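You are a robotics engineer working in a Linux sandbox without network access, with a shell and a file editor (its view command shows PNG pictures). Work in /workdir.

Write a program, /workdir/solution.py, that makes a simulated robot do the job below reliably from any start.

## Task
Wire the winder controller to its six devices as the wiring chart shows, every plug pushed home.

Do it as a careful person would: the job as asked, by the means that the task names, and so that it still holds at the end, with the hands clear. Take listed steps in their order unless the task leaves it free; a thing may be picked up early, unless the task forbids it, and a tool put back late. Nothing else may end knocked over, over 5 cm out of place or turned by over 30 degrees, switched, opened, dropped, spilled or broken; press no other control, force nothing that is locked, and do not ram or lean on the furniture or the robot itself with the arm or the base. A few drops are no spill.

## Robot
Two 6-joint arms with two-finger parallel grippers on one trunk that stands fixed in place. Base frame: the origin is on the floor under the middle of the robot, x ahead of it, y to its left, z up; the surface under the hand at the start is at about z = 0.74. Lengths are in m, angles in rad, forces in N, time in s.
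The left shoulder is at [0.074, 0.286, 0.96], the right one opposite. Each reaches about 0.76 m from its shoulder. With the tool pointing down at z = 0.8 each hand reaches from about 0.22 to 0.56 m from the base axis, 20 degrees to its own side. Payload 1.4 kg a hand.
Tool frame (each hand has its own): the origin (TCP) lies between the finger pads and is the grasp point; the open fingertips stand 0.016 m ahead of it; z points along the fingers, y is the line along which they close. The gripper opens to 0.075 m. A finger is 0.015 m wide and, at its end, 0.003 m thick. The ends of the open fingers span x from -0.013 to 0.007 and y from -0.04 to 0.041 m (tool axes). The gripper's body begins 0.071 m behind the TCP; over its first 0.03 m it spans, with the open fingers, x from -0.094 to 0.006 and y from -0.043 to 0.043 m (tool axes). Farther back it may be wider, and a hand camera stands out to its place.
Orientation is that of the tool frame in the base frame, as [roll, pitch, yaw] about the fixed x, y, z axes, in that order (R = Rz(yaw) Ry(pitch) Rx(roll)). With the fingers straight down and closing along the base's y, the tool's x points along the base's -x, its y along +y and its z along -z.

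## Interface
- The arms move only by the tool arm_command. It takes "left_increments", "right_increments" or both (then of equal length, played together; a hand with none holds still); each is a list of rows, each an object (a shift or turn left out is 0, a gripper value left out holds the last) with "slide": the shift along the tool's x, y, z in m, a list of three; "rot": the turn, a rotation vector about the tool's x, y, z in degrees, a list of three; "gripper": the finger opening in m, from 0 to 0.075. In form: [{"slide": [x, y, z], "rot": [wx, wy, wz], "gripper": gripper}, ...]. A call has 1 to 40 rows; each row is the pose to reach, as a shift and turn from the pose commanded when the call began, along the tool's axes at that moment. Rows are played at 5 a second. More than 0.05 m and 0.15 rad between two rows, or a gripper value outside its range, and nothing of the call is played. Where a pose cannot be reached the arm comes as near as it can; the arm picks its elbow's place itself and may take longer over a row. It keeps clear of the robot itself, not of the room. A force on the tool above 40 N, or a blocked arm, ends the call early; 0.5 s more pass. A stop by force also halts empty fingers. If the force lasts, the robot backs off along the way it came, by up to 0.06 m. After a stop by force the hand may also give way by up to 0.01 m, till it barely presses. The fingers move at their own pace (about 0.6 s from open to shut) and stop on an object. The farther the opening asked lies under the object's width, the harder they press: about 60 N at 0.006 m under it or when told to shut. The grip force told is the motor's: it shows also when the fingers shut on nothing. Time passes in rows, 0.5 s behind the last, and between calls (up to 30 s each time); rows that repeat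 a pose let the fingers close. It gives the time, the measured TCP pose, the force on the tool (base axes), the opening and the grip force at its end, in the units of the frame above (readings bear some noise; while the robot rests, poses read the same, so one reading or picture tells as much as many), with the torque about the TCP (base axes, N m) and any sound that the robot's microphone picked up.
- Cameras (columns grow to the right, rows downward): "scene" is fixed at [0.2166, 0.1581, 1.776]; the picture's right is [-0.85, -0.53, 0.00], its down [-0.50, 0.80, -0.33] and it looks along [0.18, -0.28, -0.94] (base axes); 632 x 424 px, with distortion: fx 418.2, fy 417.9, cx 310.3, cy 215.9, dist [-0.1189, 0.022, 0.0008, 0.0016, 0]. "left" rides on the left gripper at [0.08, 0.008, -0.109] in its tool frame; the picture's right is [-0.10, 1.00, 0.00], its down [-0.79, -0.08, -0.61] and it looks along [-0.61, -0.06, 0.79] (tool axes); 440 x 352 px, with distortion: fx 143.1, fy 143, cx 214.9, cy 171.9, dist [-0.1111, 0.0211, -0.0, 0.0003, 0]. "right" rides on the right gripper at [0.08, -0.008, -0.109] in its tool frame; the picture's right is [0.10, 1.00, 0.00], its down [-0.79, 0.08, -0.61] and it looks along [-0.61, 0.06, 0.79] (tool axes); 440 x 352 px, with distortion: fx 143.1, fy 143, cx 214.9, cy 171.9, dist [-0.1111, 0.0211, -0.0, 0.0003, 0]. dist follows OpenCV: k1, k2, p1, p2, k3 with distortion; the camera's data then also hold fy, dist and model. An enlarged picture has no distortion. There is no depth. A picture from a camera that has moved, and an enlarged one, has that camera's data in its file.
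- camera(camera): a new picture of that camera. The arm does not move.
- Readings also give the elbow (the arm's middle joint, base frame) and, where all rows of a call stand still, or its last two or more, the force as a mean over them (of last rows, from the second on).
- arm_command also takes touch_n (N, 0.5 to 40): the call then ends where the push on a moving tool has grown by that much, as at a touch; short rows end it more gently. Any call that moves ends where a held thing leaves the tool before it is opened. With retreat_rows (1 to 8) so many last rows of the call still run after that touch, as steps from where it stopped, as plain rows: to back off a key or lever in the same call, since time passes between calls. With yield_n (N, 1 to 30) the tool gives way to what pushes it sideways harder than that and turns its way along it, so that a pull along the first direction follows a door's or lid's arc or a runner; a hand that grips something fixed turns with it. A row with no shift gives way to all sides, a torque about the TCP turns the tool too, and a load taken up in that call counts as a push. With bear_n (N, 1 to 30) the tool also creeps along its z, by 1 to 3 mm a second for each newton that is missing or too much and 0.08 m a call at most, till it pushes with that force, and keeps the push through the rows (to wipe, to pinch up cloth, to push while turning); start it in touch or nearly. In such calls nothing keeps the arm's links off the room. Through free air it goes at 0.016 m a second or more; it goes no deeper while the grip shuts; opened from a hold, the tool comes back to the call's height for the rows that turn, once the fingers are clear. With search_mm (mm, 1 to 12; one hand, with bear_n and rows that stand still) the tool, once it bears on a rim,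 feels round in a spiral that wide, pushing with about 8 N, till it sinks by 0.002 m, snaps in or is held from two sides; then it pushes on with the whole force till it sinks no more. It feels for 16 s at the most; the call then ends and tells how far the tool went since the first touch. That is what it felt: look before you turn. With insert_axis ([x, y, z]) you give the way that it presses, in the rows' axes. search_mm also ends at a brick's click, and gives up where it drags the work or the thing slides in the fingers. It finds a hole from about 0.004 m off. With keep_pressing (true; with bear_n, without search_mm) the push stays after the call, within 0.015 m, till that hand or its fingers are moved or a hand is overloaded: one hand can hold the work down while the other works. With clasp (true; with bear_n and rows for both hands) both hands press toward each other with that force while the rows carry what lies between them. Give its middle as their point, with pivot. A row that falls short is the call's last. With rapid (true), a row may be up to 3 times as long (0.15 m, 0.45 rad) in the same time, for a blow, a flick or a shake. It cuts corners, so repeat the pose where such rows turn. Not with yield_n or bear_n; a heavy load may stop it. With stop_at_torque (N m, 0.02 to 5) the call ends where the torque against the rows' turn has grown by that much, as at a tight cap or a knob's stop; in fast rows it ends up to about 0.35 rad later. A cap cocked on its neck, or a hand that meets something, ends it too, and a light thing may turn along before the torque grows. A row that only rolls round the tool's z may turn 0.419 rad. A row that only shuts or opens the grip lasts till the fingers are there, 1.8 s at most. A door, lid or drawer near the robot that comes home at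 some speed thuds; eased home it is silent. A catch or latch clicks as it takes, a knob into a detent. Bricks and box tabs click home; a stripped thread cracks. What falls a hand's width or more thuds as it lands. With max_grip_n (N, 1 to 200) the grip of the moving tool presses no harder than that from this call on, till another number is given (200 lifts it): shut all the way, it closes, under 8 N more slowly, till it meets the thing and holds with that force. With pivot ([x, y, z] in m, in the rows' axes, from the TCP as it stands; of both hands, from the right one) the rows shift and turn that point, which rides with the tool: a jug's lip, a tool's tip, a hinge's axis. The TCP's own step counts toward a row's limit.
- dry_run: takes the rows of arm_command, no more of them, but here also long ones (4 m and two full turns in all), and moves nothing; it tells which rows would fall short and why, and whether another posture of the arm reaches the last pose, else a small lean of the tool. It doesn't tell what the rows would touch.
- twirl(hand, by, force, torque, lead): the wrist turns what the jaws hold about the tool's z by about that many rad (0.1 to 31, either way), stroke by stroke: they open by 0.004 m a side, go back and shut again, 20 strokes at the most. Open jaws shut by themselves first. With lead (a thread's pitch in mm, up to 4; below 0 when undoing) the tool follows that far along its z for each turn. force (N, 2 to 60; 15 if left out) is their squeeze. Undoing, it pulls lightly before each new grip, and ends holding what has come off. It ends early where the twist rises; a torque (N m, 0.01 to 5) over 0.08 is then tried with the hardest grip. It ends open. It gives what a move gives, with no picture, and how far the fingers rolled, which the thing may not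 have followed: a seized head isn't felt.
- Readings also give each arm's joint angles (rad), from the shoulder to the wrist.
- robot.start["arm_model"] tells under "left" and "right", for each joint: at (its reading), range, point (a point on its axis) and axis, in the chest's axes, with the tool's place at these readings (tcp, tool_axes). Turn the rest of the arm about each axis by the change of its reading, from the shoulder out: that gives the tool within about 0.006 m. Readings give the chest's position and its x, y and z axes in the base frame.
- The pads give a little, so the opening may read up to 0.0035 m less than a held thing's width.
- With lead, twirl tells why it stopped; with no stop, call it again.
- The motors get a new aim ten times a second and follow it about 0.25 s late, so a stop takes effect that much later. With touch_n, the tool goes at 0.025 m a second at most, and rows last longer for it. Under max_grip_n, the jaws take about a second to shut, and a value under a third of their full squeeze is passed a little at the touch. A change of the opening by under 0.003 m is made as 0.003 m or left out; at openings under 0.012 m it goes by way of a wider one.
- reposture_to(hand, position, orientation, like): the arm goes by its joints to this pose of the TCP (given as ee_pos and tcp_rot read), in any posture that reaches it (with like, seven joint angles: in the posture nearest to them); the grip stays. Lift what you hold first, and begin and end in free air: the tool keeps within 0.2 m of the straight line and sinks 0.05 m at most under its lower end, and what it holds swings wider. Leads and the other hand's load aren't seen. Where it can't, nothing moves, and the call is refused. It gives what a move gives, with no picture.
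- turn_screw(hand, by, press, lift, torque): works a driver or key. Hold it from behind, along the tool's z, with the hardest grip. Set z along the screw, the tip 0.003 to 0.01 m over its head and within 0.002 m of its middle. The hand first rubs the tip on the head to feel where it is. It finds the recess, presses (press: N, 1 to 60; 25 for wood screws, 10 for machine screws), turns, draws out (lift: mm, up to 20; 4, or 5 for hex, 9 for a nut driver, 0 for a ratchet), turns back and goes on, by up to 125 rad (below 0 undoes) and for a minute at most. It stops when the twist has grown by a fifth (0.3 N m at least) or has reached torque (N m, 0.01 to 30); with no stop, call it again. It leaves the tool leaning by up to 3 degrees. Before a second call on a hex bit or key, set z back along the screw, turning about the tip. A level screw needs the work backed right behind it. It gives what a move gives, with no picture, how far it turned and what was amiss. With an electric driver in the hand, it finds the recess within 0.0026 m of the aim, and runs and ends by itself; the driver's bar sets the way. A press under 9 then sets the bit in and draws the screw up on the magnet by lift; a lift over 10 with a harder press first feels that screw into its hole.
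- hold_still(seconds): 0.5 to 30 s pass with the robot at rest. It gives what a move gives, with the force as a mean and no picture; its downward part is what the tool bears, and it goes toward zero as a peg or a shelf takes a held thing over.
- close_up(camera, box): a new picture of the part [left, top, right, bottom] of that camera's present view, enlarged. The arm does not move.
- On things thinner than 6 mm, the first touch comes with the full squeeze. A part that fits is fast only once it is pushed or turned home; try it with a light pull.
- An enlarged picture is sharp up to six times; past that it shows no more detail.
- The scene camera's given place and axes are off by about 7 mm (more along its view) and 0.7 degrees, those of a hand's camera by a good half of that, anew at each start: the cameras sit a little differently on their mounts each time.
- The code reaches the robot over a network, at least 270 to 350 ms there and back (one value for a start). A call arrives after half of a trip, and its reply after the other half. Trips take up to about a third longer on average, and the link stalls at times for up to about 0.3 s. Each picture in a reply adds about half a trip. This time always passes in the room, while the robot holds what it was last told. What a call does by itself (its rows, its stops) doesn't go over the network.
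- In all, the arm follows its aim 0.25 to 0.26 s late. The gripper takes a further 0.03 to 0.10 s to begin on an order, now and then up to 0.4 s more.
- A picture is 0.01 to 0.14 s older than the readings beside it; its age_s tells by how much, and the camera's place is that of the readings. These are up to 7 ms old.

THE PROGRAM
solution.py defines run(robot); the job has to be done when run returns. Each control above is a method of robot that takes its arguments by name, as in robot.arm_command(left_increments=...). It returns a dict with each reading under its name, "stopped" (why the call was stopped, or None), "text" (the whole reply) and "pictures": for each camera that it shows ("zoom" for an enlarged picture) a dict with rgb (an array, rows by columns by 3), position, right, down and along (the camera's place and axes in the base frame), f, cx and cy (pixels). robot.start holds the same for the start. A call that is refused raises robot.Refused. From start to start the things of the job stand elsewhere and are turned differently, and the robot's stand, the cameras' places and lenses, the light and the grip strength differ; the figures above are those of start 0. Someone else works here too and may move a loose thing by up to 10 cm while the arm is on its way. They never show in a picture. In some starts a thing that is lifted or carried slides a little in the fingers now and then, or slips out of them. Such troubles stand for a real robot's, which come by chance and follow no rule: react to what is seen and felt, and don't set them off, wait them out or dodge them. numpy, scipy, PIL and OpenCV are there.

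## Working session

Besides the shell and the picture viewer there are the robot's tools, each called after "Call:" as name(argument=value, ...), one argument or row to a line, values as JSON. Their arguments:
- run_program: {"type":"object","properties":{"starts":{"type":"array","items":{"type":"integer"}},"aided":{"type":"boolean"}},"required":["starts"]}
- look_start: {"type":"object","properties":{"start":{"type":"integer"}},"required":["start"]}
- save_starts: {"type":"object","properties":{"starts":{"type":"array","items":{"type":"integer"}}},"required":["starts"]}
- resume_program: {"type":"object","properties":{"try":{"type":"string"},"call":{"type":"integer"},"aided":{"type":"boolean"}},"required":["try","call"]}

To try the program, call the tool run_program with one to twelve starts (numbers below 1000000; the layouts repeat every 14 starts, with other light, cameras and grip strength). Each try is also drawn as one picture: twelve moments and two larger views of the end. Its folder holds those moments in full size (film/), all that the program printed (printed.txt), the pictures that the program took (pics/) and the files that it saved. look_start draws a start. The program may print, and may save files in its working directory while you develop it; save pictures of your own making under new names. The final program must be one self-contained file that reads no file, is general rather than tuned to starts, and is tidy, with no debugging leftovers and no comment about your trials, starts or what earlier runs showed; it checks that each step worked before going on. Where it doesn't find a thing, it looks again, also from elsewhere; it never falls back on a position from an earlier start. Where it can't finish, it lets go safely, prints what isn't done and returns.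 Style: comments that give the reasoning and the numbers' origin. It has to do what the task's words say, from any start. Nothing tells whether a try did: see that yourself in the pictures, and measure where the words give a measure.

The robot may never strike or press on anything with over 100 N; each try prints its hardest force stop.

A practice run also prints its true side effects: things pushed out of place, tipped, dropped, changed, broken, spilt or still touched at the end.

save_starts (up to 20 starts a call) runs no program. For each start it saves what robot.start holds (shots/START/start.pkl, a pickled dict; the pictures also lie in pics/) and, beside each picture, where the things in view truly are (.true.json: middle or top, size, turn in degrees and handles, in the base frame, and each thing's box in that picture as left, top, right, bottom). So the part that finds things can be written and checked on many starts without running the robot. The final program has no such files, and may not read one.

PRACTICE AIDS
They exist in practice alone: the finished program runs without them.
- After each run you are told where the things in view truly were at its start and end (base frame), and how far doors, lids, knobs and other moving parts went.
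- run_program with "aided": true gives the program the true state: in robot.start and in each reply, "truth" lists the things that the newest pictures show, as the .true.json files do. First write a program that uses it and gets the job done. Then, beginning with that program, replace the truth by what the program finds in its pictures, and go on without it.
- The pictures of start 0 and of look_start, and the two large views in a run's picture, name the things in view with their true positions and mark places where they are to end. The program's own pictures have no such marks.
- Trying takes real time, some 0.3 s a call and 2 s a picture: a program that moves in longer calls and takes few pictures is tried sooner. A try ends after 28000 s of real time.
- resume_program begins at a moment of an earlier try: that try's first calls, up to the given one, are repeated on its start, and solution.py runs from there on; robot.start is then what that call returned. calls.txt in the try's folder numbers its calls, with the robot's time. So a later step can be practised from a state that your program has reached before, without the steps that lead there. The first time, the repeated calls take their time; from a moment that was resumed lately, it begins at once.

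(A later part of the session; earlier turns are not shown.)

```bash
cd /workdir && ls && wc -l src/*.py && cat src/10_base.py src/20_arm.py
```

```text
dev
pics
runs
shots
solution.py
src
start0
v
  228 src/10_base.py
  190 src/20_arm.py
   96 src/30_rings.py
  101 src/35_cell.py
  208 src/40_plugs.py
  133 src/50_space.py
  160 src/60_bench.py
  156 src/70_job.py
 1272 total
import itertools
import math

import cv2
import numpy as np
from scipy.ndimage import map_coordinates
from scipy.optimize import linear_sum_assignment
from scipy.spatial.transform import Rotation

rad = math.radians
AHEAD, ACROSS, UP = np.eye(3)

# ---- Sizes of the parts (m), measured in enlarged pictures -------------------------------
BENCH_Z = 0.74
SOCKET_Z = 0.782                                   # all sockets are level, 42 mm over the bench
# The three rows of sockets: how many, how far apart, and the radius of the ring printed round each.
ROW_COUNT = {"controller": 6, "left": 3, "right": 3}
ROW_PITCH = {"controller": 0.06, "left": 0.09, "right": 0.09}
RING_RADIUS = {"controller": 0.0132, "left": 0.0177, "right": 0.0177}
# A plug along its axis, from its middle: cone, coloured barrel, nut, pin.
TAIL, BARREL_REAR, BARREL_FRONT, NUT_FRONT, PIN_TIP = -0.028, -0.018, 0.008, 0.016, 0.028
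CORD_RADIUS, CONE_RADII, BARREL_RADIUS, NUT_RADIUS, PIN_RADIUS = 0.0022, (0.0035, 0.006), 0.008, 0.0087, 0.0049
CORD_LENGTH = 0.41
LYING_Z = BENCH_Z + 0.0083                         # axis of a plug that lies on its nut's flat
# Sections of a finger in the tool frame: z, front x, rear x, thickness.
FINGER = np.array([[16, -6, 4, 3], [4, -15, 6, 5], [-10, -28, 7, 9], [-35, -51, 7, 25], [-50, -80, 7, 33],
                   [-62, -94, 7, 38]]) / 1000
APEX_SPREAD = 0.0034                               # the fingers' apexes are this much farther apart than the opening
FULL_OPEN = 0.075


class Trouble(Exception):
    """A step did not work; the message says which."""


# ---- Geometry: these work on single vectors and 4 x 4 poses, and on arrays of them -----------
def norm(v):
    return np.linalg.norm(v, axis=-1)


def unit(v):
    return v / norm(v)[..., None]


def dot(a, b):
    return (a * b).sum(-1)


def apply(rotation, v):
    return (rotation @ np.asarray(v)[..., None])[..., 0]


def turn(axis, angle=1.0):
    """Rotation matrix for a turn about the axis by its length times the angle."""
    vector = np.asarray(angle, float)[..., None] * axis
    return Rotation.from_rotvec(vector.reshape(-1, 3)).as_matrix().reshape(*vector.shape, 3)


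def turn_vector(matrix):
    return Rotation.from_matrix(matrix).as_rotvec()


def wrap(angle):
    return (angle + math.pi) % (2 * math.pi) - math.pi


def level(heading):
    return np.stack([np.cos(heading), np.sin(heading), np.zeros_like(heading)], -1)


def heading_of(v):
    return np.arctan2(v[..., 1], v[..., 0])


def angle_about(axis, a, b):
    """The turn about the axis that brings a in line with b."""
    return np.arctan2(dot(axis, np.cross(a, b)), dot(a, b) - dot(a, axis) * dot(b, axis))


def pose(rotation, position):
    t = np.zeros(np.broadcast_shapes(np.shape(rotation)[:-2], np.shape(position)[:-1]) + (4, 4))
    t[..., :3, :3], t[..., :3, 3], t[..., 3, 3] = rotation, position, 1
    return t


def inverse(t):
    back = np.swapaxes(t[..., :3, :3], -1, -2)
    return pose(back, -apply(back, t[..., :3, 3]))


def carry(t, points):
    return apply(t[..., :3, :3], points) + t[..., :3, 3]


def shifted(t, shift):
    return pose(t[..., :3, :3], t[..., :3, 3] + shift)


def between(a, b, share):
    rotation = turn(turn_vector(b[:3, :3] @ a[:3, :3].T), share) @ a[:3, :3]
    return pose(rotation, a[:3, 3] + np.multiply.outer(share, b[:3, 3] - a[:3, 3]))


def gap(a, b):
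    """Distance and angle between two poses."""
    return norm(a[:3, 3] - b[:3, 3]), norm(turn_vector(a[:3, :3] @ b[:3, :3].T))


def frame(middle, axis):
    """The frame of a plug or socket: x along its axis, y level."""
    across = unit(np.cross(UP, axis))
    return pose(np.stack([axis, across, np.cross(axis, across)], -1), middle)


def tool_axes(heading, tilt):
    """Fingers down and tilted forward along the heading, the camera behind them."""
    return turn(UP, heading) @ turn(ACROSS, math.pi - np.asarray(tilt))


def fit_numbers(misfits, numbers, rounds=8):
    """Gauss-Newton on misfits that are 1 at their usual size; those beyond 2 count less and less."""
    for k in range(rounds):
        now = misfits(numbers)
        slopes = np.column_stack([misfits(numbers + 1e-6 * change) - now for change in np.eye(len(numbers))]) / 1e-6
        weight = (1 + (now / 2) ** 2) ** (-0.5 if k else 0.0)
        numbers = numbers - np.linalg.solve((slopes.T * weight) @ slopes + np.eye(len(numbers)), (slopes.T * weight) @ now)
    return numbers


class Chain:
    """An arm's kinematics: a base turn, three parallel pitch joints and two wrist joints that cross."""
    JOINTS = [0, 1, 3, 4, 5, 6]                    # the third of the seven readings is a dummy

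    def __init__(self, start, side):
        model = start["arm_model"][side]
        chest = pose(np.array(start["chest axes"]).T, start["chest position"])
        self.zero, self.limits, point, axis = (np.array(model[key])[self.JOINTS]
                                               for key in ("at", "range", "point", "axis"))
        self.point, self.axis = carry(chest, point), unit(apply(chest[:3, :3], axis))
        self.tool = chest @ pose(Rotation.from_matrix(np.array(model["tool_axes"]).T).as_matrix(), model["tcp"])
        self.wrist = self.point[4] + self.axis[4] * dot(self.point[5] - self.point[4], self.axis[4])
        self.wrist_in_tool = carry(inverse(self.tool), self.wrist)

    def forward(self, joints):
        rotations = turn(self.axis, joints - self.zero)
        links = pose(rotations, self.point - apply(rotations, self.point))
        tool = self.tool
        for k in range(5, -1, -1):
            tool = links[..., k, :, :] @ tool
        return tool

    def levers(self, joints):
        """How far (m) the hand's weight, 0.1 m up the gripper, hangs out from each joint's axis."""
        heights = carry(self.forward(joints[..., None, :] + 1e-4 * np.eye(7, 6)), [-0.04, 0.0, -0.1])[..., 2]
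        return (heights[..., :6] - heights[..., 6:]) / 1e-4

    def solve(self, tool):
        """Joint angles for a tool pose, and the elbow's bend (below 0: out of reach)."""
        axis, point, pitch = self.axis, self.point, self.axis[1]
        wrist = carry(tool, self.wrist_in_tool)
        base = angle_about(axis[0], self.wrist - point[0], wrist - point[0])
        undo = turn(axis[0], -base)
        rest = undo @ tool[..., :3, :3] @ self.tool[:3, :3].T
        # The wrist's swing alone takes the last axis out of the arm's plane.
        swing = np.arcsin(np.clip(dot(pitch, rest @ axis[5]), -1, 1)) - math.asin(pitch @ axis[5])
        swing = swing * np.sign(np.linalg.det([pitch, axis[4], axis[5]]))
        swung = turn(axis[4], swing)
        total = angle_about(pitch, swung @ axis[5], rest @ axis[5])
        pitched = turn(pitch, total)
        spin = angle_about(axis[5], axis[4], np.swapaxes(pitched @ swung, -1, -2) @ rest @ axis[4])
        # Upper arm and forearm make a triangle with the line from the shoulder to the fourth joint.
        line = apply(undo, wrist - point[0]) + point[0] - pitched @ (self.wrist - point[3]) - point[1]
        upper, fore = point[2] - point[1], point[3] - point[2]
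        cosine = (dot(line, line) - upper @ upper - fore @ fore) / (2 * norm(upper) * norm(fore))
        bend = np.arccos(np.clip(cosine, -1, 1))
        elbow = bend - angle_about(pitch, upper, fore)
        shoulder = angle_about(pitch, upper + turn(pitch, elbow) @ fore, line)
        joints = self.zero + np.stack([base, shoulder, elbow, wrap(total - shoulder - elbow), swing, spin], -1)
        joints[..., 5] = wrap(joints[..., 5])
        return joints, np.where(cosine < 1, bend, 1 - cosine)


class View:
    """A picture, with the camera's pose (axes: right, down, along) in the base frame."""

    def __init__(self, picture):
        self.rgb = picture["rgb"].astype(np.float32)
        self.f = picture["f"]
        self.centre = np.array([picture["cx"], picture["cy"]])
        self.dist = np.array(picture.get("dist", np.zeros(5)), float)
        axes = np.column_stack([picture[key] for key in ("right", "down", "along")])
        self.camera = pose(Rotation.from_matrix(axes).as_matrix(), picture["position"])

    @property
    def eye(self):
        return self.camera[:3, 3]

    def project(self, points):
        local = (np.asarray(points) - self.eye) @ self.camera[:3, :3]
        flat = local[..., :2] / np.maximum(local[..., 2:], 1e-3)
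        square = (flat ** 2).sum(-1, keepdims=True)
        return self.centre + self.f * flat * (1 + self.dist[0] * square + self.dist[1] * square ** 2)

    def rays(self, pixels):
        """Lines of sight in the camera's own axes (for enlarged pictures, which have no distortion)."""
        flat = (np.asarray(pixels, float) - self.centre) / self.f
        return unit(np.concatenate([flat, np.ones_like(flat[..., :1])], -1))

    def on_level(self, pixels, height):
        rays = self.rays(pixels) @ self.camera[:3, :3].T
        return self.eye + rays * (height - self.eye[2]) / np.minimum(rays[..., 2:], -1e-3)

    def inside(self, pixels, margin=0):
        size = np.array(self.rgb.shape[1::-1])
        return ((pixels >= margin) & (pixels <= size - 1 - margin)).all(-1)

    def pixel_size(self, point):
        return norm(point - self.eye) / self.f


def sample(image, pixels):
    """Bilinear values of a grey or colour image."""
    where = [pixels[..., 1], pixels[..., 0]]
    if image.ndim == 2:
        return map_coordinates(image, where, order=1, mode="nearest")
    return np.stack([sample(image[..., k], pixels) for k in range(image.shape[2])], -1)


# ---- The arms ----------------------------------------------------------------------------
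# How far (rad) friction lets each motor trail its command, from slow strokes to and fro.
JOINT_LAG = np.array([0.004, 0.013, 0.010, 0.008, 0.008, 0.008])
# The joints' stiffness (N m a rad): the torque told in a push, over how far each then trails its command.
STIFFNESS = np.array([80, 80, 80, 10, 10, 10])
# How far a joint trails its motor, from pictures of the same pose; gravity takes up the play of the others.
GEAR_PLAY = np.array([0.0025, 0.0005, 0.0, 0.0, 0.0015, 0.001])
# What the readings miss, with its usual size and spread: each joint's offset (rad) and sag (rad per m of lever),
# then the turn (rad) and shift (m) of the shoulder's seat, and of the camera's.
USUAL_ERROR = np.r_[np.zeros(6), 0, 0.028, 0.025, 0.08, 0.08, 0, 0, -0.02, 0, np.zeros(9)]
ERROR_SPREAD = np.r_[0.01, 0.012, 0.02, 0.04, 0.04, 0.06, 1e-3, 0.015, 0.03, 0.035, 0.08, 1e-3,
                     0.007, 0.007, 1e-3, [0.005] * 3, [0.005] * 3, [0.004] * 3]


def finger_sections(opening):
    """Corners of the fingers' sections in the tool frame: finger, section, corner, xyz."""
    return np.array([[[[x, side * (opening / 2 + y), z] for x in (front, rear) for y in (0, thick)]
                      for z, front, rear, thick in FINGER] for side in (1, -1)])


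def finger_apexes(opening):
    """The corners of the two fingertips that the hand camera sees."""
    return np.array([[FINGER[0, 2], side * (opening + APEX_SPREAD) / 2, FINGER[0, 0]] for side in (1, -1)])


class Arm:
    """One arm. Poses given to it and by it are true ones: the readings with the calibration applied."""

    def __init__(self, robot, side):
        self.robot, self.side = robot, side
        self.sign = 1 if side == "left" else -1
        self.chain = Chain(robot.start, side)
        self.note(robot.start)
        self.take_error(USUAL_ERROR)
        self.lens = View(robot.start["pictures"][side])
        self.mount = inverse(self.reading) @ self.lens.camera
        self.command = self.reading.copy()         # rows count from the commanded pose, so it is tracked
        self.going = np.zeros(6)                   # which way each joint moved last, -1 to 1
        # Raised beside the trunk, the hand is out of the other's way.
        self.rest = pose(tool_axes(self.sign * rad(30), 0.0), [0.25, self.sign * 0.46, 1.0])
        self.parked, self.heard = False, ""

    def take_error(self, error):
        self.error, self.offsets, self.sag = error, error[:6], error[6:12]
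        shoulder = self.chain.point[0]
        self.base_error = pose(turn(error[12:15]), shoulder - turn(error[12:15]) @ shoulder + error[15:18])
        self.mount_error = pose(turn(error[18:21]), error[21:])

    def note(self, reply):
        side = self.side
        self.reply = reply
        self.reading = pose(Rotation.from_euler("xyz", reply[side + "_tcp_rot"]).as_matrix(), reply[side + "_ee_pos"])
        self.joints = np.array(reply[side + "_joint angles"])[Chain.JOINTS]
        self.force = np.array(reply[side + "_wrist_force"])
        self.width = reply[side + "_gripper_width"]

    def nudge(self, joints, change):
        """What a small change of the joint angles does to a pose in the base frame."""
        return self.chain.forward(joints + change) @ inverse(self.chain.forward(joints))

    def corrected(self, stated, joints, going, levers):
        return self.base_error @ self.nudge(joints, self.offsets - GEAR_PLAY * going - self.sag * levers) @ stated

    @property
    def tool(self):
        return self.corrected(self.reading, self.joints, self.going, self.chain.levers(self.joints))

    @property
    def camera_in_tool(self):
        return self.mount @ self.mount_error

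    def solve(self, tool):
        """The motors' angles for a true pose."""
        joints = self.chain.solve(inverse(self.base_error) @ tool)[0] - self.offsets
        return joints + self.sag * self.chain.levers(joints + self.sag * self.chain.levers(joints))

    def reached(self, joints):
        """The true pose for the motors' angles."""
        return self.base_error @ self.chain.forward(joints + self.offsets - self.sag * self.chain.levers(joints))

    def room(self, tool):
        """How far (rad) the tightest joint is from its limit at a true pose; below 0: no reach."""
        joints, bend = self.chain.solve(inverse(self.base_error) @ tool)
        low, high = self.chain.limits.T + self.offsets
        # An elbow that is nearly straight cannot push along the arm, so it counts as a limit too.
        return np.minimum(np.minimum(joints - low, high - joints).min(-1), bend - 0.25)

    def winding(self, joints, point, force):
        """How far the motors must aim past these angles for a point of the tool to push with a force.

        A command that merely lies beyond the touch would tip the soft wrist by half a degree a newton.
        """
        places = carry(self.chain.forward(joints[..., None, :] + 1e-5 * np.eye(7, 6)), point)
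        return dot(places[..., :6, :] - places[..., 6:, :], force[..., None, :]) / 1e-5 / STIFFNESS

    def rows_to(self, commands, opening=None):
        back = inverse(self.command)
        rows = [{"slide": (back @ t)[:3, 3].tolist(), "rot": np.degrees(turn_vector((back @ t)[:3, :3])).tolist()}
                for t in commands]
        return rows if opening is None else [dict(row, gripper=opening) for row in rows]

    def play(self, commands, opening=None):
        """Plays commanded poses, a row each; tells whether all of them were played."""
        self.parked, self.heard = False, ""
        for first in range(0, len(commands), 40):
            part = commands[first:first + 40]
            self.note(self.robot.arm_command(**{self.side + "_increments": self.rows_to(part, opening)}))
            self.command = part[-1]
            self.heard += str(self.reply.get("heard", ""))
            if self.reply["stopped"]:              # the robot then takes the measured pose as its command
                self.going = np.zeros(6)
                self.command = self.reading.copy()
                return False
        return True

    def path(self, tools, step, by_joints=False):
        """The motors' angles, a row each, through true poses on straight lines or by the joints."""
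        rows = []
        for start, goal in zip([self.tool, *tools], tools):
            distance, angle = gap(start, goal)
            count = max(1, math.ceil(max(distance / step, angle / 0.11)))
            rows.append(np.linspace(self.solve(start), self.solve(goal), count + 1)[1:] if by_joints
                        else self.solve(between(start, goal, np.arange(1, count + 1) / count)))
        return np.concatenate(rows)

    def run(self, path, opening=None, winding=0.0):
        """Plays a path, leading each joint by its friction's lag and its play."""
        led = []
        for before, aim in zip([self.solve(self.tool), *path], path):
            # A joint that is to move by 3 mrad or more must be led by the whole lag.
            self.going = np.clip(self.going + (aim - before) / 0.0015, -1, 1)
            led.append(aim + self.going * (JOINT_LAG + GEAR_PLAY))
        aims = np.clip(np.array(led) + winding, *self.chain.limits.T)
        return self.play(self.within_limits(self.chain.forward(aims)), opening)

    def follow(self, tools, opening=None, step=0.03):
        return self.run(self.path(tools, step), opening)

    def within_limits(self, commands):
        """Splits rows that would be longer than the 0.05 m and 0.15 rad allowed."""
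        rows = [self.command]
        for command in commands:
            distance, angle = gap(rows[-1], command)
            count = max(1, math.ceil(max(distance / 0.049, angle / 0.147)))
            rows += list(between(rows[-1], command, np.arange(1, count + 1) / count))
        return rows[1:]

    def resync(self, share=0.5):
        """In free air the command is the reading plus the lag; this keeps the tracked one from drifting."""
        self.command = between(self.command, self.nudge(self.joints, self.going * JOINT_LAG) @ self.reading, share)

    def grip(self, opening):
        self.play([self.command], opening)

    def look(self, point, zoom):
        """An enlarged picture round a point given in the base frame."""
        self.lens.camera = self.tool @ self.camera_in_tool
        size = np.array(self.lens.rgb.shape[1::-1], float)
        half = size / zoom / 2
        middle = np.clip(self.lens.project(point), half, size - half)
        reply = self.robot.close_up(camera=self.side, box=[float(v) for v in (*(middle - half), *(middle + half))])
        view = View(reply["pictures"]["zoom"])
        view.arm, view.width = self, self.width
        view.state = view.camera, self.joints, self.going, self.chain.levers(self.joints)
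        self.place(view)
        return view

    def place(self, view):
        """Gives a view of this arm the camera's and the tool's true poses, by the present calibration."""
        view.camera = self.corrected(*view.state) @ self.mount_error
        view.tool = view.camera @ inverse(self.camera_in_tool)

    def viewpoint(self, point, heading, slant, distance):
        """A tool pose that has the point in the part of the picture that the fingers leave free.

        The camera looks at it along the heading, slanted from the vertical. The free part reaches from
        19 degrees behind the fingers' direction to 33 ahead of it. Other headings and slants are tried in turn.
        """
        options = [(abs(swing) + abs(more) + abs(ahead - 12) / 2, swing, more, ahead)
                   for swing in range(-60, 61, 15) for more in (-10, 0, 10, 20) for ahead in (2, 12, 20)]
        for _, swing, more, ahead in sorted(options):
            way, angle = heading + rad(swing), slant + rad(more)
            eye = point + distance * (math.cos(angle) * UP - math.sin(angle) * level(way))
            axes = tool_axes(way, angle - rad(ahead))
            tool = pose(axes, eye - axes @ self.mount[:3, 3])
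            if self.room(tool) > 0.1 and tool[2, 3] > BENCH_Z + 0.125:
                return tool
        return None
```

```bash
cd /workdir && cat src/40_plugs.py src/50_space.py
```

```text
# ---- Plugs in pictures -------------------------------------------------------------------
# Hue and half its range, in degrees; the bench is green, at about 140.
HUES = {"red": (358, 13), "orange": (23, 11), "yellow": (49, 14), "blue": (213, 20), "purple": (275, 25)}
COLOURS = [*HUES, "white"]
# The plug's radius along its axis, the cord included, for telling what it hides.
PROFILE = np.array([(-0.05, CORD_RADIUS + 0.001), (TAIL, CONE_RADII[0]), (BARREL_REAR - 1e-5, CONE_RADII[1]),
                    (BARREL_REAR, BARREL_RADIUS), (BARREL_FRONT, BARREL_RADIUS), (BARREL_FRONT + 1e-5, NUT_RADIUS),
                    (NUT_FRONT, NUT_RADIUS), (NUT_FRONT + 1e-5, PIN_RADIUS), (PIN_TIP, PIN_RADIUS)])


def colour_masks(rgb):
    """Which pixels have each lead's colour, and which the grey of metal or the bench's green."""
    hue, saturation, value = cv2.split(cv2.cvtColor(cv2.GaussianBlur(rgb, (0, 0), 0.8) / 255, cv2.COLOR_RGB2HSV))
    masks = {name: (np.abs((hue - middle + 180) % 360 - 180) < half) & (saturation > 0.33) & (value > 0.15)
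             for name, (middle, half) in HUES.items()}
    masks["bench"] = (np.abs(hue - 140) < 30) & (saturation > 0.3)
    bench = np.median(value[masks["bench"]]) if masks["bench"].any() else 0.5
    masks["grey"] = (saturation < 0.3) & (value > 0.5 * bench)
    masks["white"] = (saturation < 0.22) & (value > 1.2 * bench)
    return masks


def hull_mask(view, solids, margin=0):
    """The pixels covered by convex solids, each given by its corners."""
    mask = np.zeros(view.rgb.shape[:2], np.uint8)
    for corners in solids:
        if (carry(inverse(view.camera), corners)[:, 2] > 0.02).all():
            cv2.fillConvexPoly(mask, cv2.convexHull(np.round(view.project(corners)).astype(np.int32)), 1)
    return cv2.dilate(mask, np.ones((2 * margin + 1,) * 2)) > 0


def finger_mask(view, margin=2):
    sections = carry(view.tool, finger_sections(view.width))
    return hull_mask(view, np.concatenate([sections[:, 1:], sections[:, :-1]], 2).reshape(-1, 8, 3), margin)


def pick_pixels(view, mask, pixels, outside=False):
    rows, columns = (np.clip(np.round(pixels[..., k]).astype(int), 0, mask.shape[1 - k] - 1) for k in (1, 0))
    return np.where(view.inside(pixels), mask[rows, columns], outside)


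def facing(plug, eye):
    """The plug's frame, rolled so that its z points toward the eye."""
    axis = plug[..., :3, 0]
    across = unit(np.cross(eye - plug[..., :3, 3], axis))
    return pose(np.stack([axis, across, np.cross(axis, across)], -1), plug[..., :3, 3])


def surface(along, radius, angles):
    """Points round the axis in a facing frame; angle 0 faces the eye."""
    along, radius, angles = np.broadcast_arrays(np.reshape(along, (-1, 1)), np.reshape(radius, (-1, 1)), angles)
    return np.stack([along, radius * np.sin(angles), radius * np.cos(angles)], -1).reshape(-1, 3)


PROBES = {"barrel": surface([-0.015, -0.01, -0.005, 0, 0.005], BARREL_RADIUS, np.radians([-50, 0, 50])),
          "cone": surface([-0.031, -0.026, -0.022], [CORD_RADIUS, 0.004, 0.005], [0.0]),
          "nut": surface([0.0105, 0.014], NUT_RADIUS, np.radians([-45, 0, 45])),
          "pin": surface([0.02, 0.025], PIN_RADIUS, [0.0]),
          "beside": surface([-0.027, -0.014, -0.005, 0.004], [0.0095, 0.011, 0.011, 0.011], np.radians([-90, 90]))}


def plug_likeness(view, colour, plugs):
    """0 to 1 for each of the poses: a coloured barrel and cone, a grey nut and pin, and nothing like it beside."""
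    frames = facing(plugs, view.eye)[..., None, :, :]
    pixels = {part: view.project(carry(frames, points)) for part, points in PROBES.items()}
    light = {part: sample(view.rgb[..., 1], pixels[part]) for part in pixels}
    score = 1.0
    for part, where in pixels.items():
        coloured = pick_pixels(view, view.masks[colour], where)
        if colour == "white" and part != "barrel":     # the nut is a duller white
            coloured &= light[part] > 0.83 * np.median(light["barrel"], -1, keepdims=True)
        good = {"barrel": coloured, "cone": coloured, "beside": ~coloured}.get(
            part, pick_pixels(view, view.masks["grey"], where) & ~coloured)
        shown = ~pick_pixels(view, view.masks["fingers"], where, outside=True)
        # A hidden probe counts as half a hit.
        share = np.where(shown, good, 0.5).mean(-1)
        score = score * {"barrel": share ** 2, "cone": 0.5 + share / 2, "pin": 0.7 + 0.3 * share}.get(part, share)
    return score


def masks_of(view):
    if not hasattr(view, "masks"):
        view.masks = dict(colour_masks(view.rgb), fingers=finger_mask(view))
    return view.masks


def find_plugs(view, colour, hidden):
    """Plugs of a colour that lie on the bench, as (likeness, frame); hidden masks the pixels of other things."""
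    mask = cv2.morphologyEx((masks_of(view)[colour] & ~hidden).astype(np.uint8), cv2.MORPH_CLOSE, np.ones((3, 3)))
    depth = cv2.distanceTransform(mask, cv2.DIST_L2, 5)
    rows, columns = np.nonzero((depth > 2.5) & (depth == cv2.dilate(depth, np.ones((5, 5)))))
    places = view.on_level(np.column_stack([columns, rows]), LYING_Z)
    radii = depth[rows, columns] * view.pixel_size(places)
    found, tried = [], []
    for k in np.argsort(-radii):
        # A barrel is 8 mm in radius, a cord 2; farther off than 0.55 m a plug is too small to judge.
        if (0.005 < radii[k] < 0.013 and norm(places[k] - view.eye) < 0.55
                and all(norm(places[k] - other) > 0.007 for other in tried)):
            tried.append(places[k])
            axes = level(np.radians(np.arange(0, 360, 7.5)))[:, None]
            plugs = frame(places[k] + axes * np.linspace(-0.006, 0.016, 12)[:, None], axes).reshape(-1, 4, 4)
            scores = plug_likeness(view, colour, plugs)
            best = plugs[scores > 0.97 * scores.max()] if scores.max() > 0.3 else []
            if len(best):
                found.append((scores.max(), frame(best[:, :3, 3].mean(0), unit(best[:, :3, 0].mean(0)))))
    plugs = []
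    for score, plug in sorted(found, key=lambda item: -item[0]):
        if all(norm(plug[:3, 3] - other[:3, 3]) > 0.016 for _, other in plugs):
            plugs.append((score, plug))
    return plugs


def plug_edges(plug, eye):
    """Points on the edges of a plug that the eye can see, and points just beyond them along those edges."""
    seen_from = facing(plug, eye)
    eye = carry(inverse(seen_from), eye)
    points, ahead = [], []
    for first, last, count in ((1, 2, 5), (3, 4, 12), (5, 6, 3), (7, 8, 4)):       # outlines of the four parts
        along, radius = np.linspace(PROFILE[first], PROFILE[last], count + 2).T
        slope = (radius[-1] - radius[0]) / (along[-1] - along[0])
        angle = math.acos(np.clip((radius[0] + slope * (eye[0] - along[0])) / eye[2], -1, 1))
        points.append(surface(along[1:-1], radius[1:-1], [-angle, angle]))
        ahead.append(surface(along[2:], radius[2:], [-angle, angle]))
    for along, radius in ((BARREL_REAR, BARREL_RADIUS), (BARREL_FRONT, BARREL_RADIUS if eye[0] < 0 else NUT_RADIUS),
                          (NUT_FRONT, NUT_RADIUS), (PIN_TIP - 0.0007, PIN_RADIUS - 0.0002)):
        points.append(surface(along, radius, CIRCLE))
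        ahead.append(surface(along, radius, CIRCLE + 0.02))
    points, ahead = np.concatenate(points), np.concatenate(ahead)
    sight = points + unit(eye - points) * np.arange(0.001, 0.04, 0.001)[:, None, None]
    seen = (norm(sight[..., 1:]) > np.interp(sight[..., 0], *PROFILE.T, right=0) - 0.0001).all(0)
    local = inverse(plug) @ seen_from
    return carry(local, points[seen]), carry(local, ahead[seen])


def fit_plug(view, plug, expected, spread):
    """Fits a plug's frame to the edges in a view; also gives the share of its edges that were found.

    It is drawn toward the expected frame, by the spread of the shift (x, y, z) and the turn (y, z) in that frame.
    """
    image = cv2.GaussianBlur(view.rgb, (0, 0), 0.7)
    millimetre = 0.001 / view.pixel_size(plug[:3, 3])

    def moved(numbers):
        return expected @ pose(turn(np.r_[0, numbers[3:]]), numbers[:3])

    start = inverse(expected) @ plug
    numbers, share = np.r_[start[:3, 3], -math.asin(start[2, 0]), heading_of(start[:3, 0])], 0.0
    for reach in (2.5, 2.0, 1.5, 1.0, 0.8, 0.8):   # mm to each side of where an edge should be
        points, ahead = plug_edges(moved(numbers), view.eye)
        pixels = view.project(carry(moved(numbers), points))
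        normals = unit(view.project(carry(moved(numbers), ahead)) - pixels) @ [[0, 1], [-1, 0]]
        shown = ~pick_pixels(view, masks_of(view)["fingers"], pixels, outside=True)
        if shown.sum() < 25:
            return plug, 0.0
        points, pixels, normals = points[shown], pixels[shown], normals[shown]
        steps = np.linspace(-1, 1, 41)[:, None] * max(reach * millimetre, 2.0)
        strength = norm(np.gradient(sample(image, pixels + steps[..., None] * normals), steps[:, 0], axis=0))
        # The strongest change of colour across the edge counts, a near one more than a far one.
        peak = (strength * (1 - 0.5 * (steps / steps[-1]) ** 2)).argmax(0)
        height = np.take_along_axis(strength, peak[None], 0)[0]
        weight = (np.abs(steps - steps[peak, 0]) < 2) * np.maximum(strength - 0.7 * height, 0) + 1e-9
        offsets = (steps * weight).sum(0) / weight.sum(0) / millimetre
        trust = np.clip(height / 8, 0, 1) * (peak % 40 > 0)
        slopes = np.column_stack([dot(view.project(carry(moved(numbers + 1e-5 * change), points)) - pixels, normals)
                                  for change in np.eye(5)]) / 1e-5 / millimetre
        step = np.zeros(5)
        for _ in range(6):
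            # Neighbouring points err together, so each counts as less sure (0.6 mm) than it is.
            weight = trust / (1 + ((offsets - slopes @ step) / (0.35 * reach)) ** 2) / 0.6 ** 2
            step = np.linalg.solve((slopes.T * weight) @ slopes + np.diag(spread ** -2.0),
                                   (slopes.T * weight) @ offsets - numbers / spread ** 2)
        numbers = numbers + step
        share = np.mean((np.abs(offsets - slopes @ step) < max(0.45, 0.7 / millimetre)) & (trust > 0.4))
    return moved(numbers), float(share)


def fit_lying(view, plug):
    # It may rest on a cord or a base plate, and the arm's calibration is good to about 2 mm.
    flat = frame(np.r_[plug[:2, 3], LYING_Z], level(heading_of(plug[:3, 0])))
    return fit_plug(view, plug, flat, np.array([0.02, 0.02, 0.002, 0.04, 0.5]))


def plug_solids(plug):
    """Corners of convex solids that cover a plug: pin, nut and barrel, cone and the start of the cord."""
    parts = ((NUT_FRONT, PIN_TIP, PIN_RADIUS), (BARREL_REAR, NUT_FRONT, NUT_RADIUS), (-0.04, BARREL_REAR, CONE_RADII[1]))
    return [carry(plug, surface([rear, front], radius + 0.0005, CIRCLE[::3])) for rear, front, radius in parts]


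def fit_socket(view, row, socket, hidden):
    """A socket's frame shifted within its face onto the ring as seen, and the correlation (up to 1)."""
    step, half, play = 0.0002, 100, 30             # a patch 40 mm across that may be shifted by 6 mm
    z, y = np.mgrid[-half - play:half + play + 1, -half - play:half + play + 1] * step
    radius = np.hypot(y, z)
    # The light parts: round the hole and outside the controller's dark ring, or the device's white ring.
    light = ((radius > 0.0056) & (radius < 0.0096) | (radius > RING_RADIUS[row]) if row == "controller"
             else (radius > 0.0094) & (radius < RING_RADIUS[row]))
    pattern = cv2.GaussianBlur(light.astype(np.float32), (0, 0), 2)
    y, z, radius = (grid[play:-play, play:-play] for grid in (y, z, radius))
    pixels = view.project(carry(socket, np.stack([0 * y, y, z], -1)))
    shown = (~pick_pixels(view, hidden, pixels, outside=True) & (radius < half * step)).astype(np.float32)
    if shown.mean() < 0.05:
        return socket, 0.0
    patch = np.log(sample(view.rgb @ np.float32([0.2, 0.2, 0.6]), pixels) + 25).astype(np.float32)
    scores = np.nan_to_num(cv2.matchTemplate(pattern, patch, cv2.TM_CCOEFF_NORMED, mask=shown), posinf=0)
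    best = np.unravel_index(scores.argmax(), scores.shape)
    return socket @ pose(np.eye(3), [0, (play - best[1]) * step, (play - best[0]) * step]), float(scores.max())


# ---- Room to move, and ways to hold a plug -------------------------------------------------
def corners(low, high):
    return np.array(list(itertools.product(*zip(low, high))), float)


def hand_points(arm, opening):
    """Points on the outside of a hand, in its tool frame: fingers, body, wrist, and the camera on its stick."""
    sections = finger_sections(opening)
    fingers = np.linspace(sections[:, :-1], sections[:, 1:], 3, endpoint=False)
    body = list(itertools.product(np.linspace(-0.094, 0.006, 6), (-0.043, 0, 0.043), (-0.071, -0.1)))
    wrist = [(0.04 * math.cos(angle) - 0.044, 0.04 * math.sin(angle), z) for angle in CIRCLE[::6] for z in (-0.13, -0.17)]
    camera = arm.mount[:3, 3] + corners([-0.012] * 3, [0.012] * 3)
    stick = np.linspace([0.0, 0.0, -0.112], arm.mount[:3, 3], 5)
    return np.concatenate([np.reshape(part, (-1, 3)) for part in (fingers, sections[:, -1], body, wrist, camera, stick)])


class Boxes:
    """Obstacles, each a frame with a box's low and high corner in it."""

    def __init__(self, boxes):
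        self.boxes = boxes

    def clearance(self, tools, points):
        """For each pose, the least distance from the points that ride with it to any box; 50 mm at the most."""
        world = carry(tools[..., None, :, :], points)
        least = np.full(world.shape[:-2], 0.05)
        for where, low, high in self.boxes:
            local = (world - where[:3, 3]) @ where[:3, :3]
            beyond = np.maximum(low - local, local - high)
            deepest = np.maximum(np.maximum(beyond[..., 0], beyond[..., 1]), beyond[..., 2])
            if deepest.min() < 0.05:
                least = np.minimum(least, np.where(deepest > 0, norm(np.maximum(beyond, 0)), deepest).min(-1))
        return least

    def solids(self):
        return [carry(where, corners(low, high)) for where, low, high in self.boxes]


def furniture(cell):
    """The controller, the chart behind it and the devices, measured in pictures squared up to their faces."""
    floor, boxes = BENCH_Z - SOCKET_Z, []
    for row in cell.rows:
        if row == "controller":
            boxes += [(cell.row_frame(row), (0, -0.188, floor), (0.066, 0.188, 0.055)),
                      (cell.row_frame(row), (0, -0.215, floor), (0.066, 0.215, floor + 0.003)),
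                      (cell.row_frame(row), (0.105, -0.29, floor), (0.4, 0.27, 0.35))]
        else:
            for socket in cell.sockets(row):
                boxes += [(socket, (0, -0.027, floor), (0.09, 0.027, 0.027)),
                          (socket, (-0.002, -0.039, floor), (0.1, 0.039, floor + 0.007))]
    return boxes


SHOULDER_PLATE = (np.eye(4), (-0.2, -0.42, 0.855), (0.15, 0.42, 0.93))       # it overhangs the bench's near edge
PLUG_BOX = (TAIL + 0.004, -0.008, -0.008), (PIN_TIP - 0.002, 0.008, 0.008)
PLUG_POINTS = surface([TAIL, BARREL_REAR, NUT_FRONT, PIN_TIP], [0.0035, 0.008, 0.0087, 0.005], CIRCLE[::12])
PAD_MIDDLE = -0.009                                # the pads lie on the barrel's rear two thirds


def rolled(angle):
    return pose(turn(AHEAD, angle), np.zeros(3))


def back_by(distance):
    return pose(np.eye(3), np.multiply.outer(-np.asarray(distance), AHEAD))


def seat(socket):
    """The frame of a plug that is home: its nut bears on the face."""
    return socket @ back_by(NUT_FRONT)


class Grasp:
    """A way to take a lying plug. The hand is tilted along the plug, and may be rolled round it to get past a
    wall, or be turned off its line (the closing fingers square it up), or face it from the pin's side."""

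    def __init__(self, tilt, roll, swing, flipped):
        self.tilt, self.roll, self.swing, self.flipped = rad(tilt), rad(roll), rad(swing), flipped
        self.opening = 2 * (BARREL_RADIUS / math.cos(self.swing) + 0.012 * math.tan(abs(self.swing)) + 0.0045)
        # How far the tips can reach past the plug's axis with the lower one 1 mm off the bench.
        self.depth = (LYING_Z - BENCH_Z - 0.001 - (self.opening / 2 + 0.002) * math.sin(abs(self.roll))) / math.cos(self.roll)
        axes = tool_axes(0.0, self.tilt)
        front, rear = (apply(axes, FINGER[:3, [k, 3, 0]] * [1, 0, 1]) for k in (1, 2))
        height = rear[0, 2] + self.depth
        front = np.r_[rear[:1], front]
        middle = sum(np.interp(height, edge[:, 2], edge[:, 0]) for edge in (front, rear)) / 2
        hold = pose(turn(UP, math.pi * flipped), np.zeros(3)) @ pose(axes, [-middle, 0, -height])
        self.hold = back_by(-PAD_MIDDLE) @ hold                                  # the tool in the held plug's frame
        self.take = back_by(-PAD_MIDDLE) @ pose(turn(UP, self.swing), np.zeros(3)) @ rolled(self.roll) @ hold
        self.cost = abs(roll) / 12 + abs(swing) / 15 + max(0.0, 0.005 - self.depth) / 0.001


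GRASPS = [grasp for options in itertools.product((5, 15, 22, 29, 35, 40), (-22, -15, -8, 0, 8, 15, 22),
                                                 (-24, -12, 0, 12, 24), (False, True))
          if (grasp := Grasp(*options)).depth > 0.0015]
HOVER = 0.04 * UP
LEAD_IN = 0.045                                    # the straight run up to a socket


def shortfall(value, least, enough):
    """A cost: 0 with enough, rising to 4 at the least that will do, and prohibitive under it."""
    return np.where(value < least, 100.0, 4 * np.clip((enough - value) / (enough - least), 0, 1) ** 2)


def reach_cost(arm, *tools):
    return shortfall(np.min([arm.room(tool) for tool in tools], 0), 0.04, 0.3)


def take_costs(arm, plug, fixed, loose):
    """The cost of each grasp for a lying plug."""
    tools = plug @ [grasp.take for grasp in GRASPS]
    costs = reach_cost(arm, tools, shifted(tools, HOVER)) + [grasp.cost for grasp in GRASPS]
    for opening in {grasp.opening for grasp in GRASPS}:
        which = (costs < 50) & [grasp.opening == opening for grasp in GRASPS]
        if which.any():
            points = hand_points(arm, opening)
            costs[which] += shortfall(fixed.clearance(tools[which], points), 0.0005, 0.008)
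            # Other plugs give way, so they only count against a grasp.
            costs[which] += np.minimum(shortfall(loose.clearance(tools[which], points), -0.002, 0.005), 8)
    return costs


def push_cost(arm, socket, hold, fixed):
    """The least cost of pushing a plug home that is held so, and the roll round the socket that gives it."""
    rolls = np.radians(np.arange(-35, 36, 5.0))
    before, home = (seat(socket) @ back_by(distance) @ rolled(rolls) @ hold for distance in (LEAD_IN, 0.0))
    costs = reach_cost(arm, before, home) + np.abs(rolls) / rad(20)
    joints = arm.solve(home)
    aims = joints + arm.winding(joints, inverse(hold)[:3, 3], 25 * socket[:3, 0])
    low, high = arm.chain.limits.T
    costs += shortfall(np.minimum(aims - low, high - aims).min(-1), -0.1, 0.1)
    costs += shortfall(fixed.clearance(home, hand_points(arm, 2 * BARREL_RADIUS)), 0.004, 0.013)
    return costs.min(), rolls[costs.argmin()]
```

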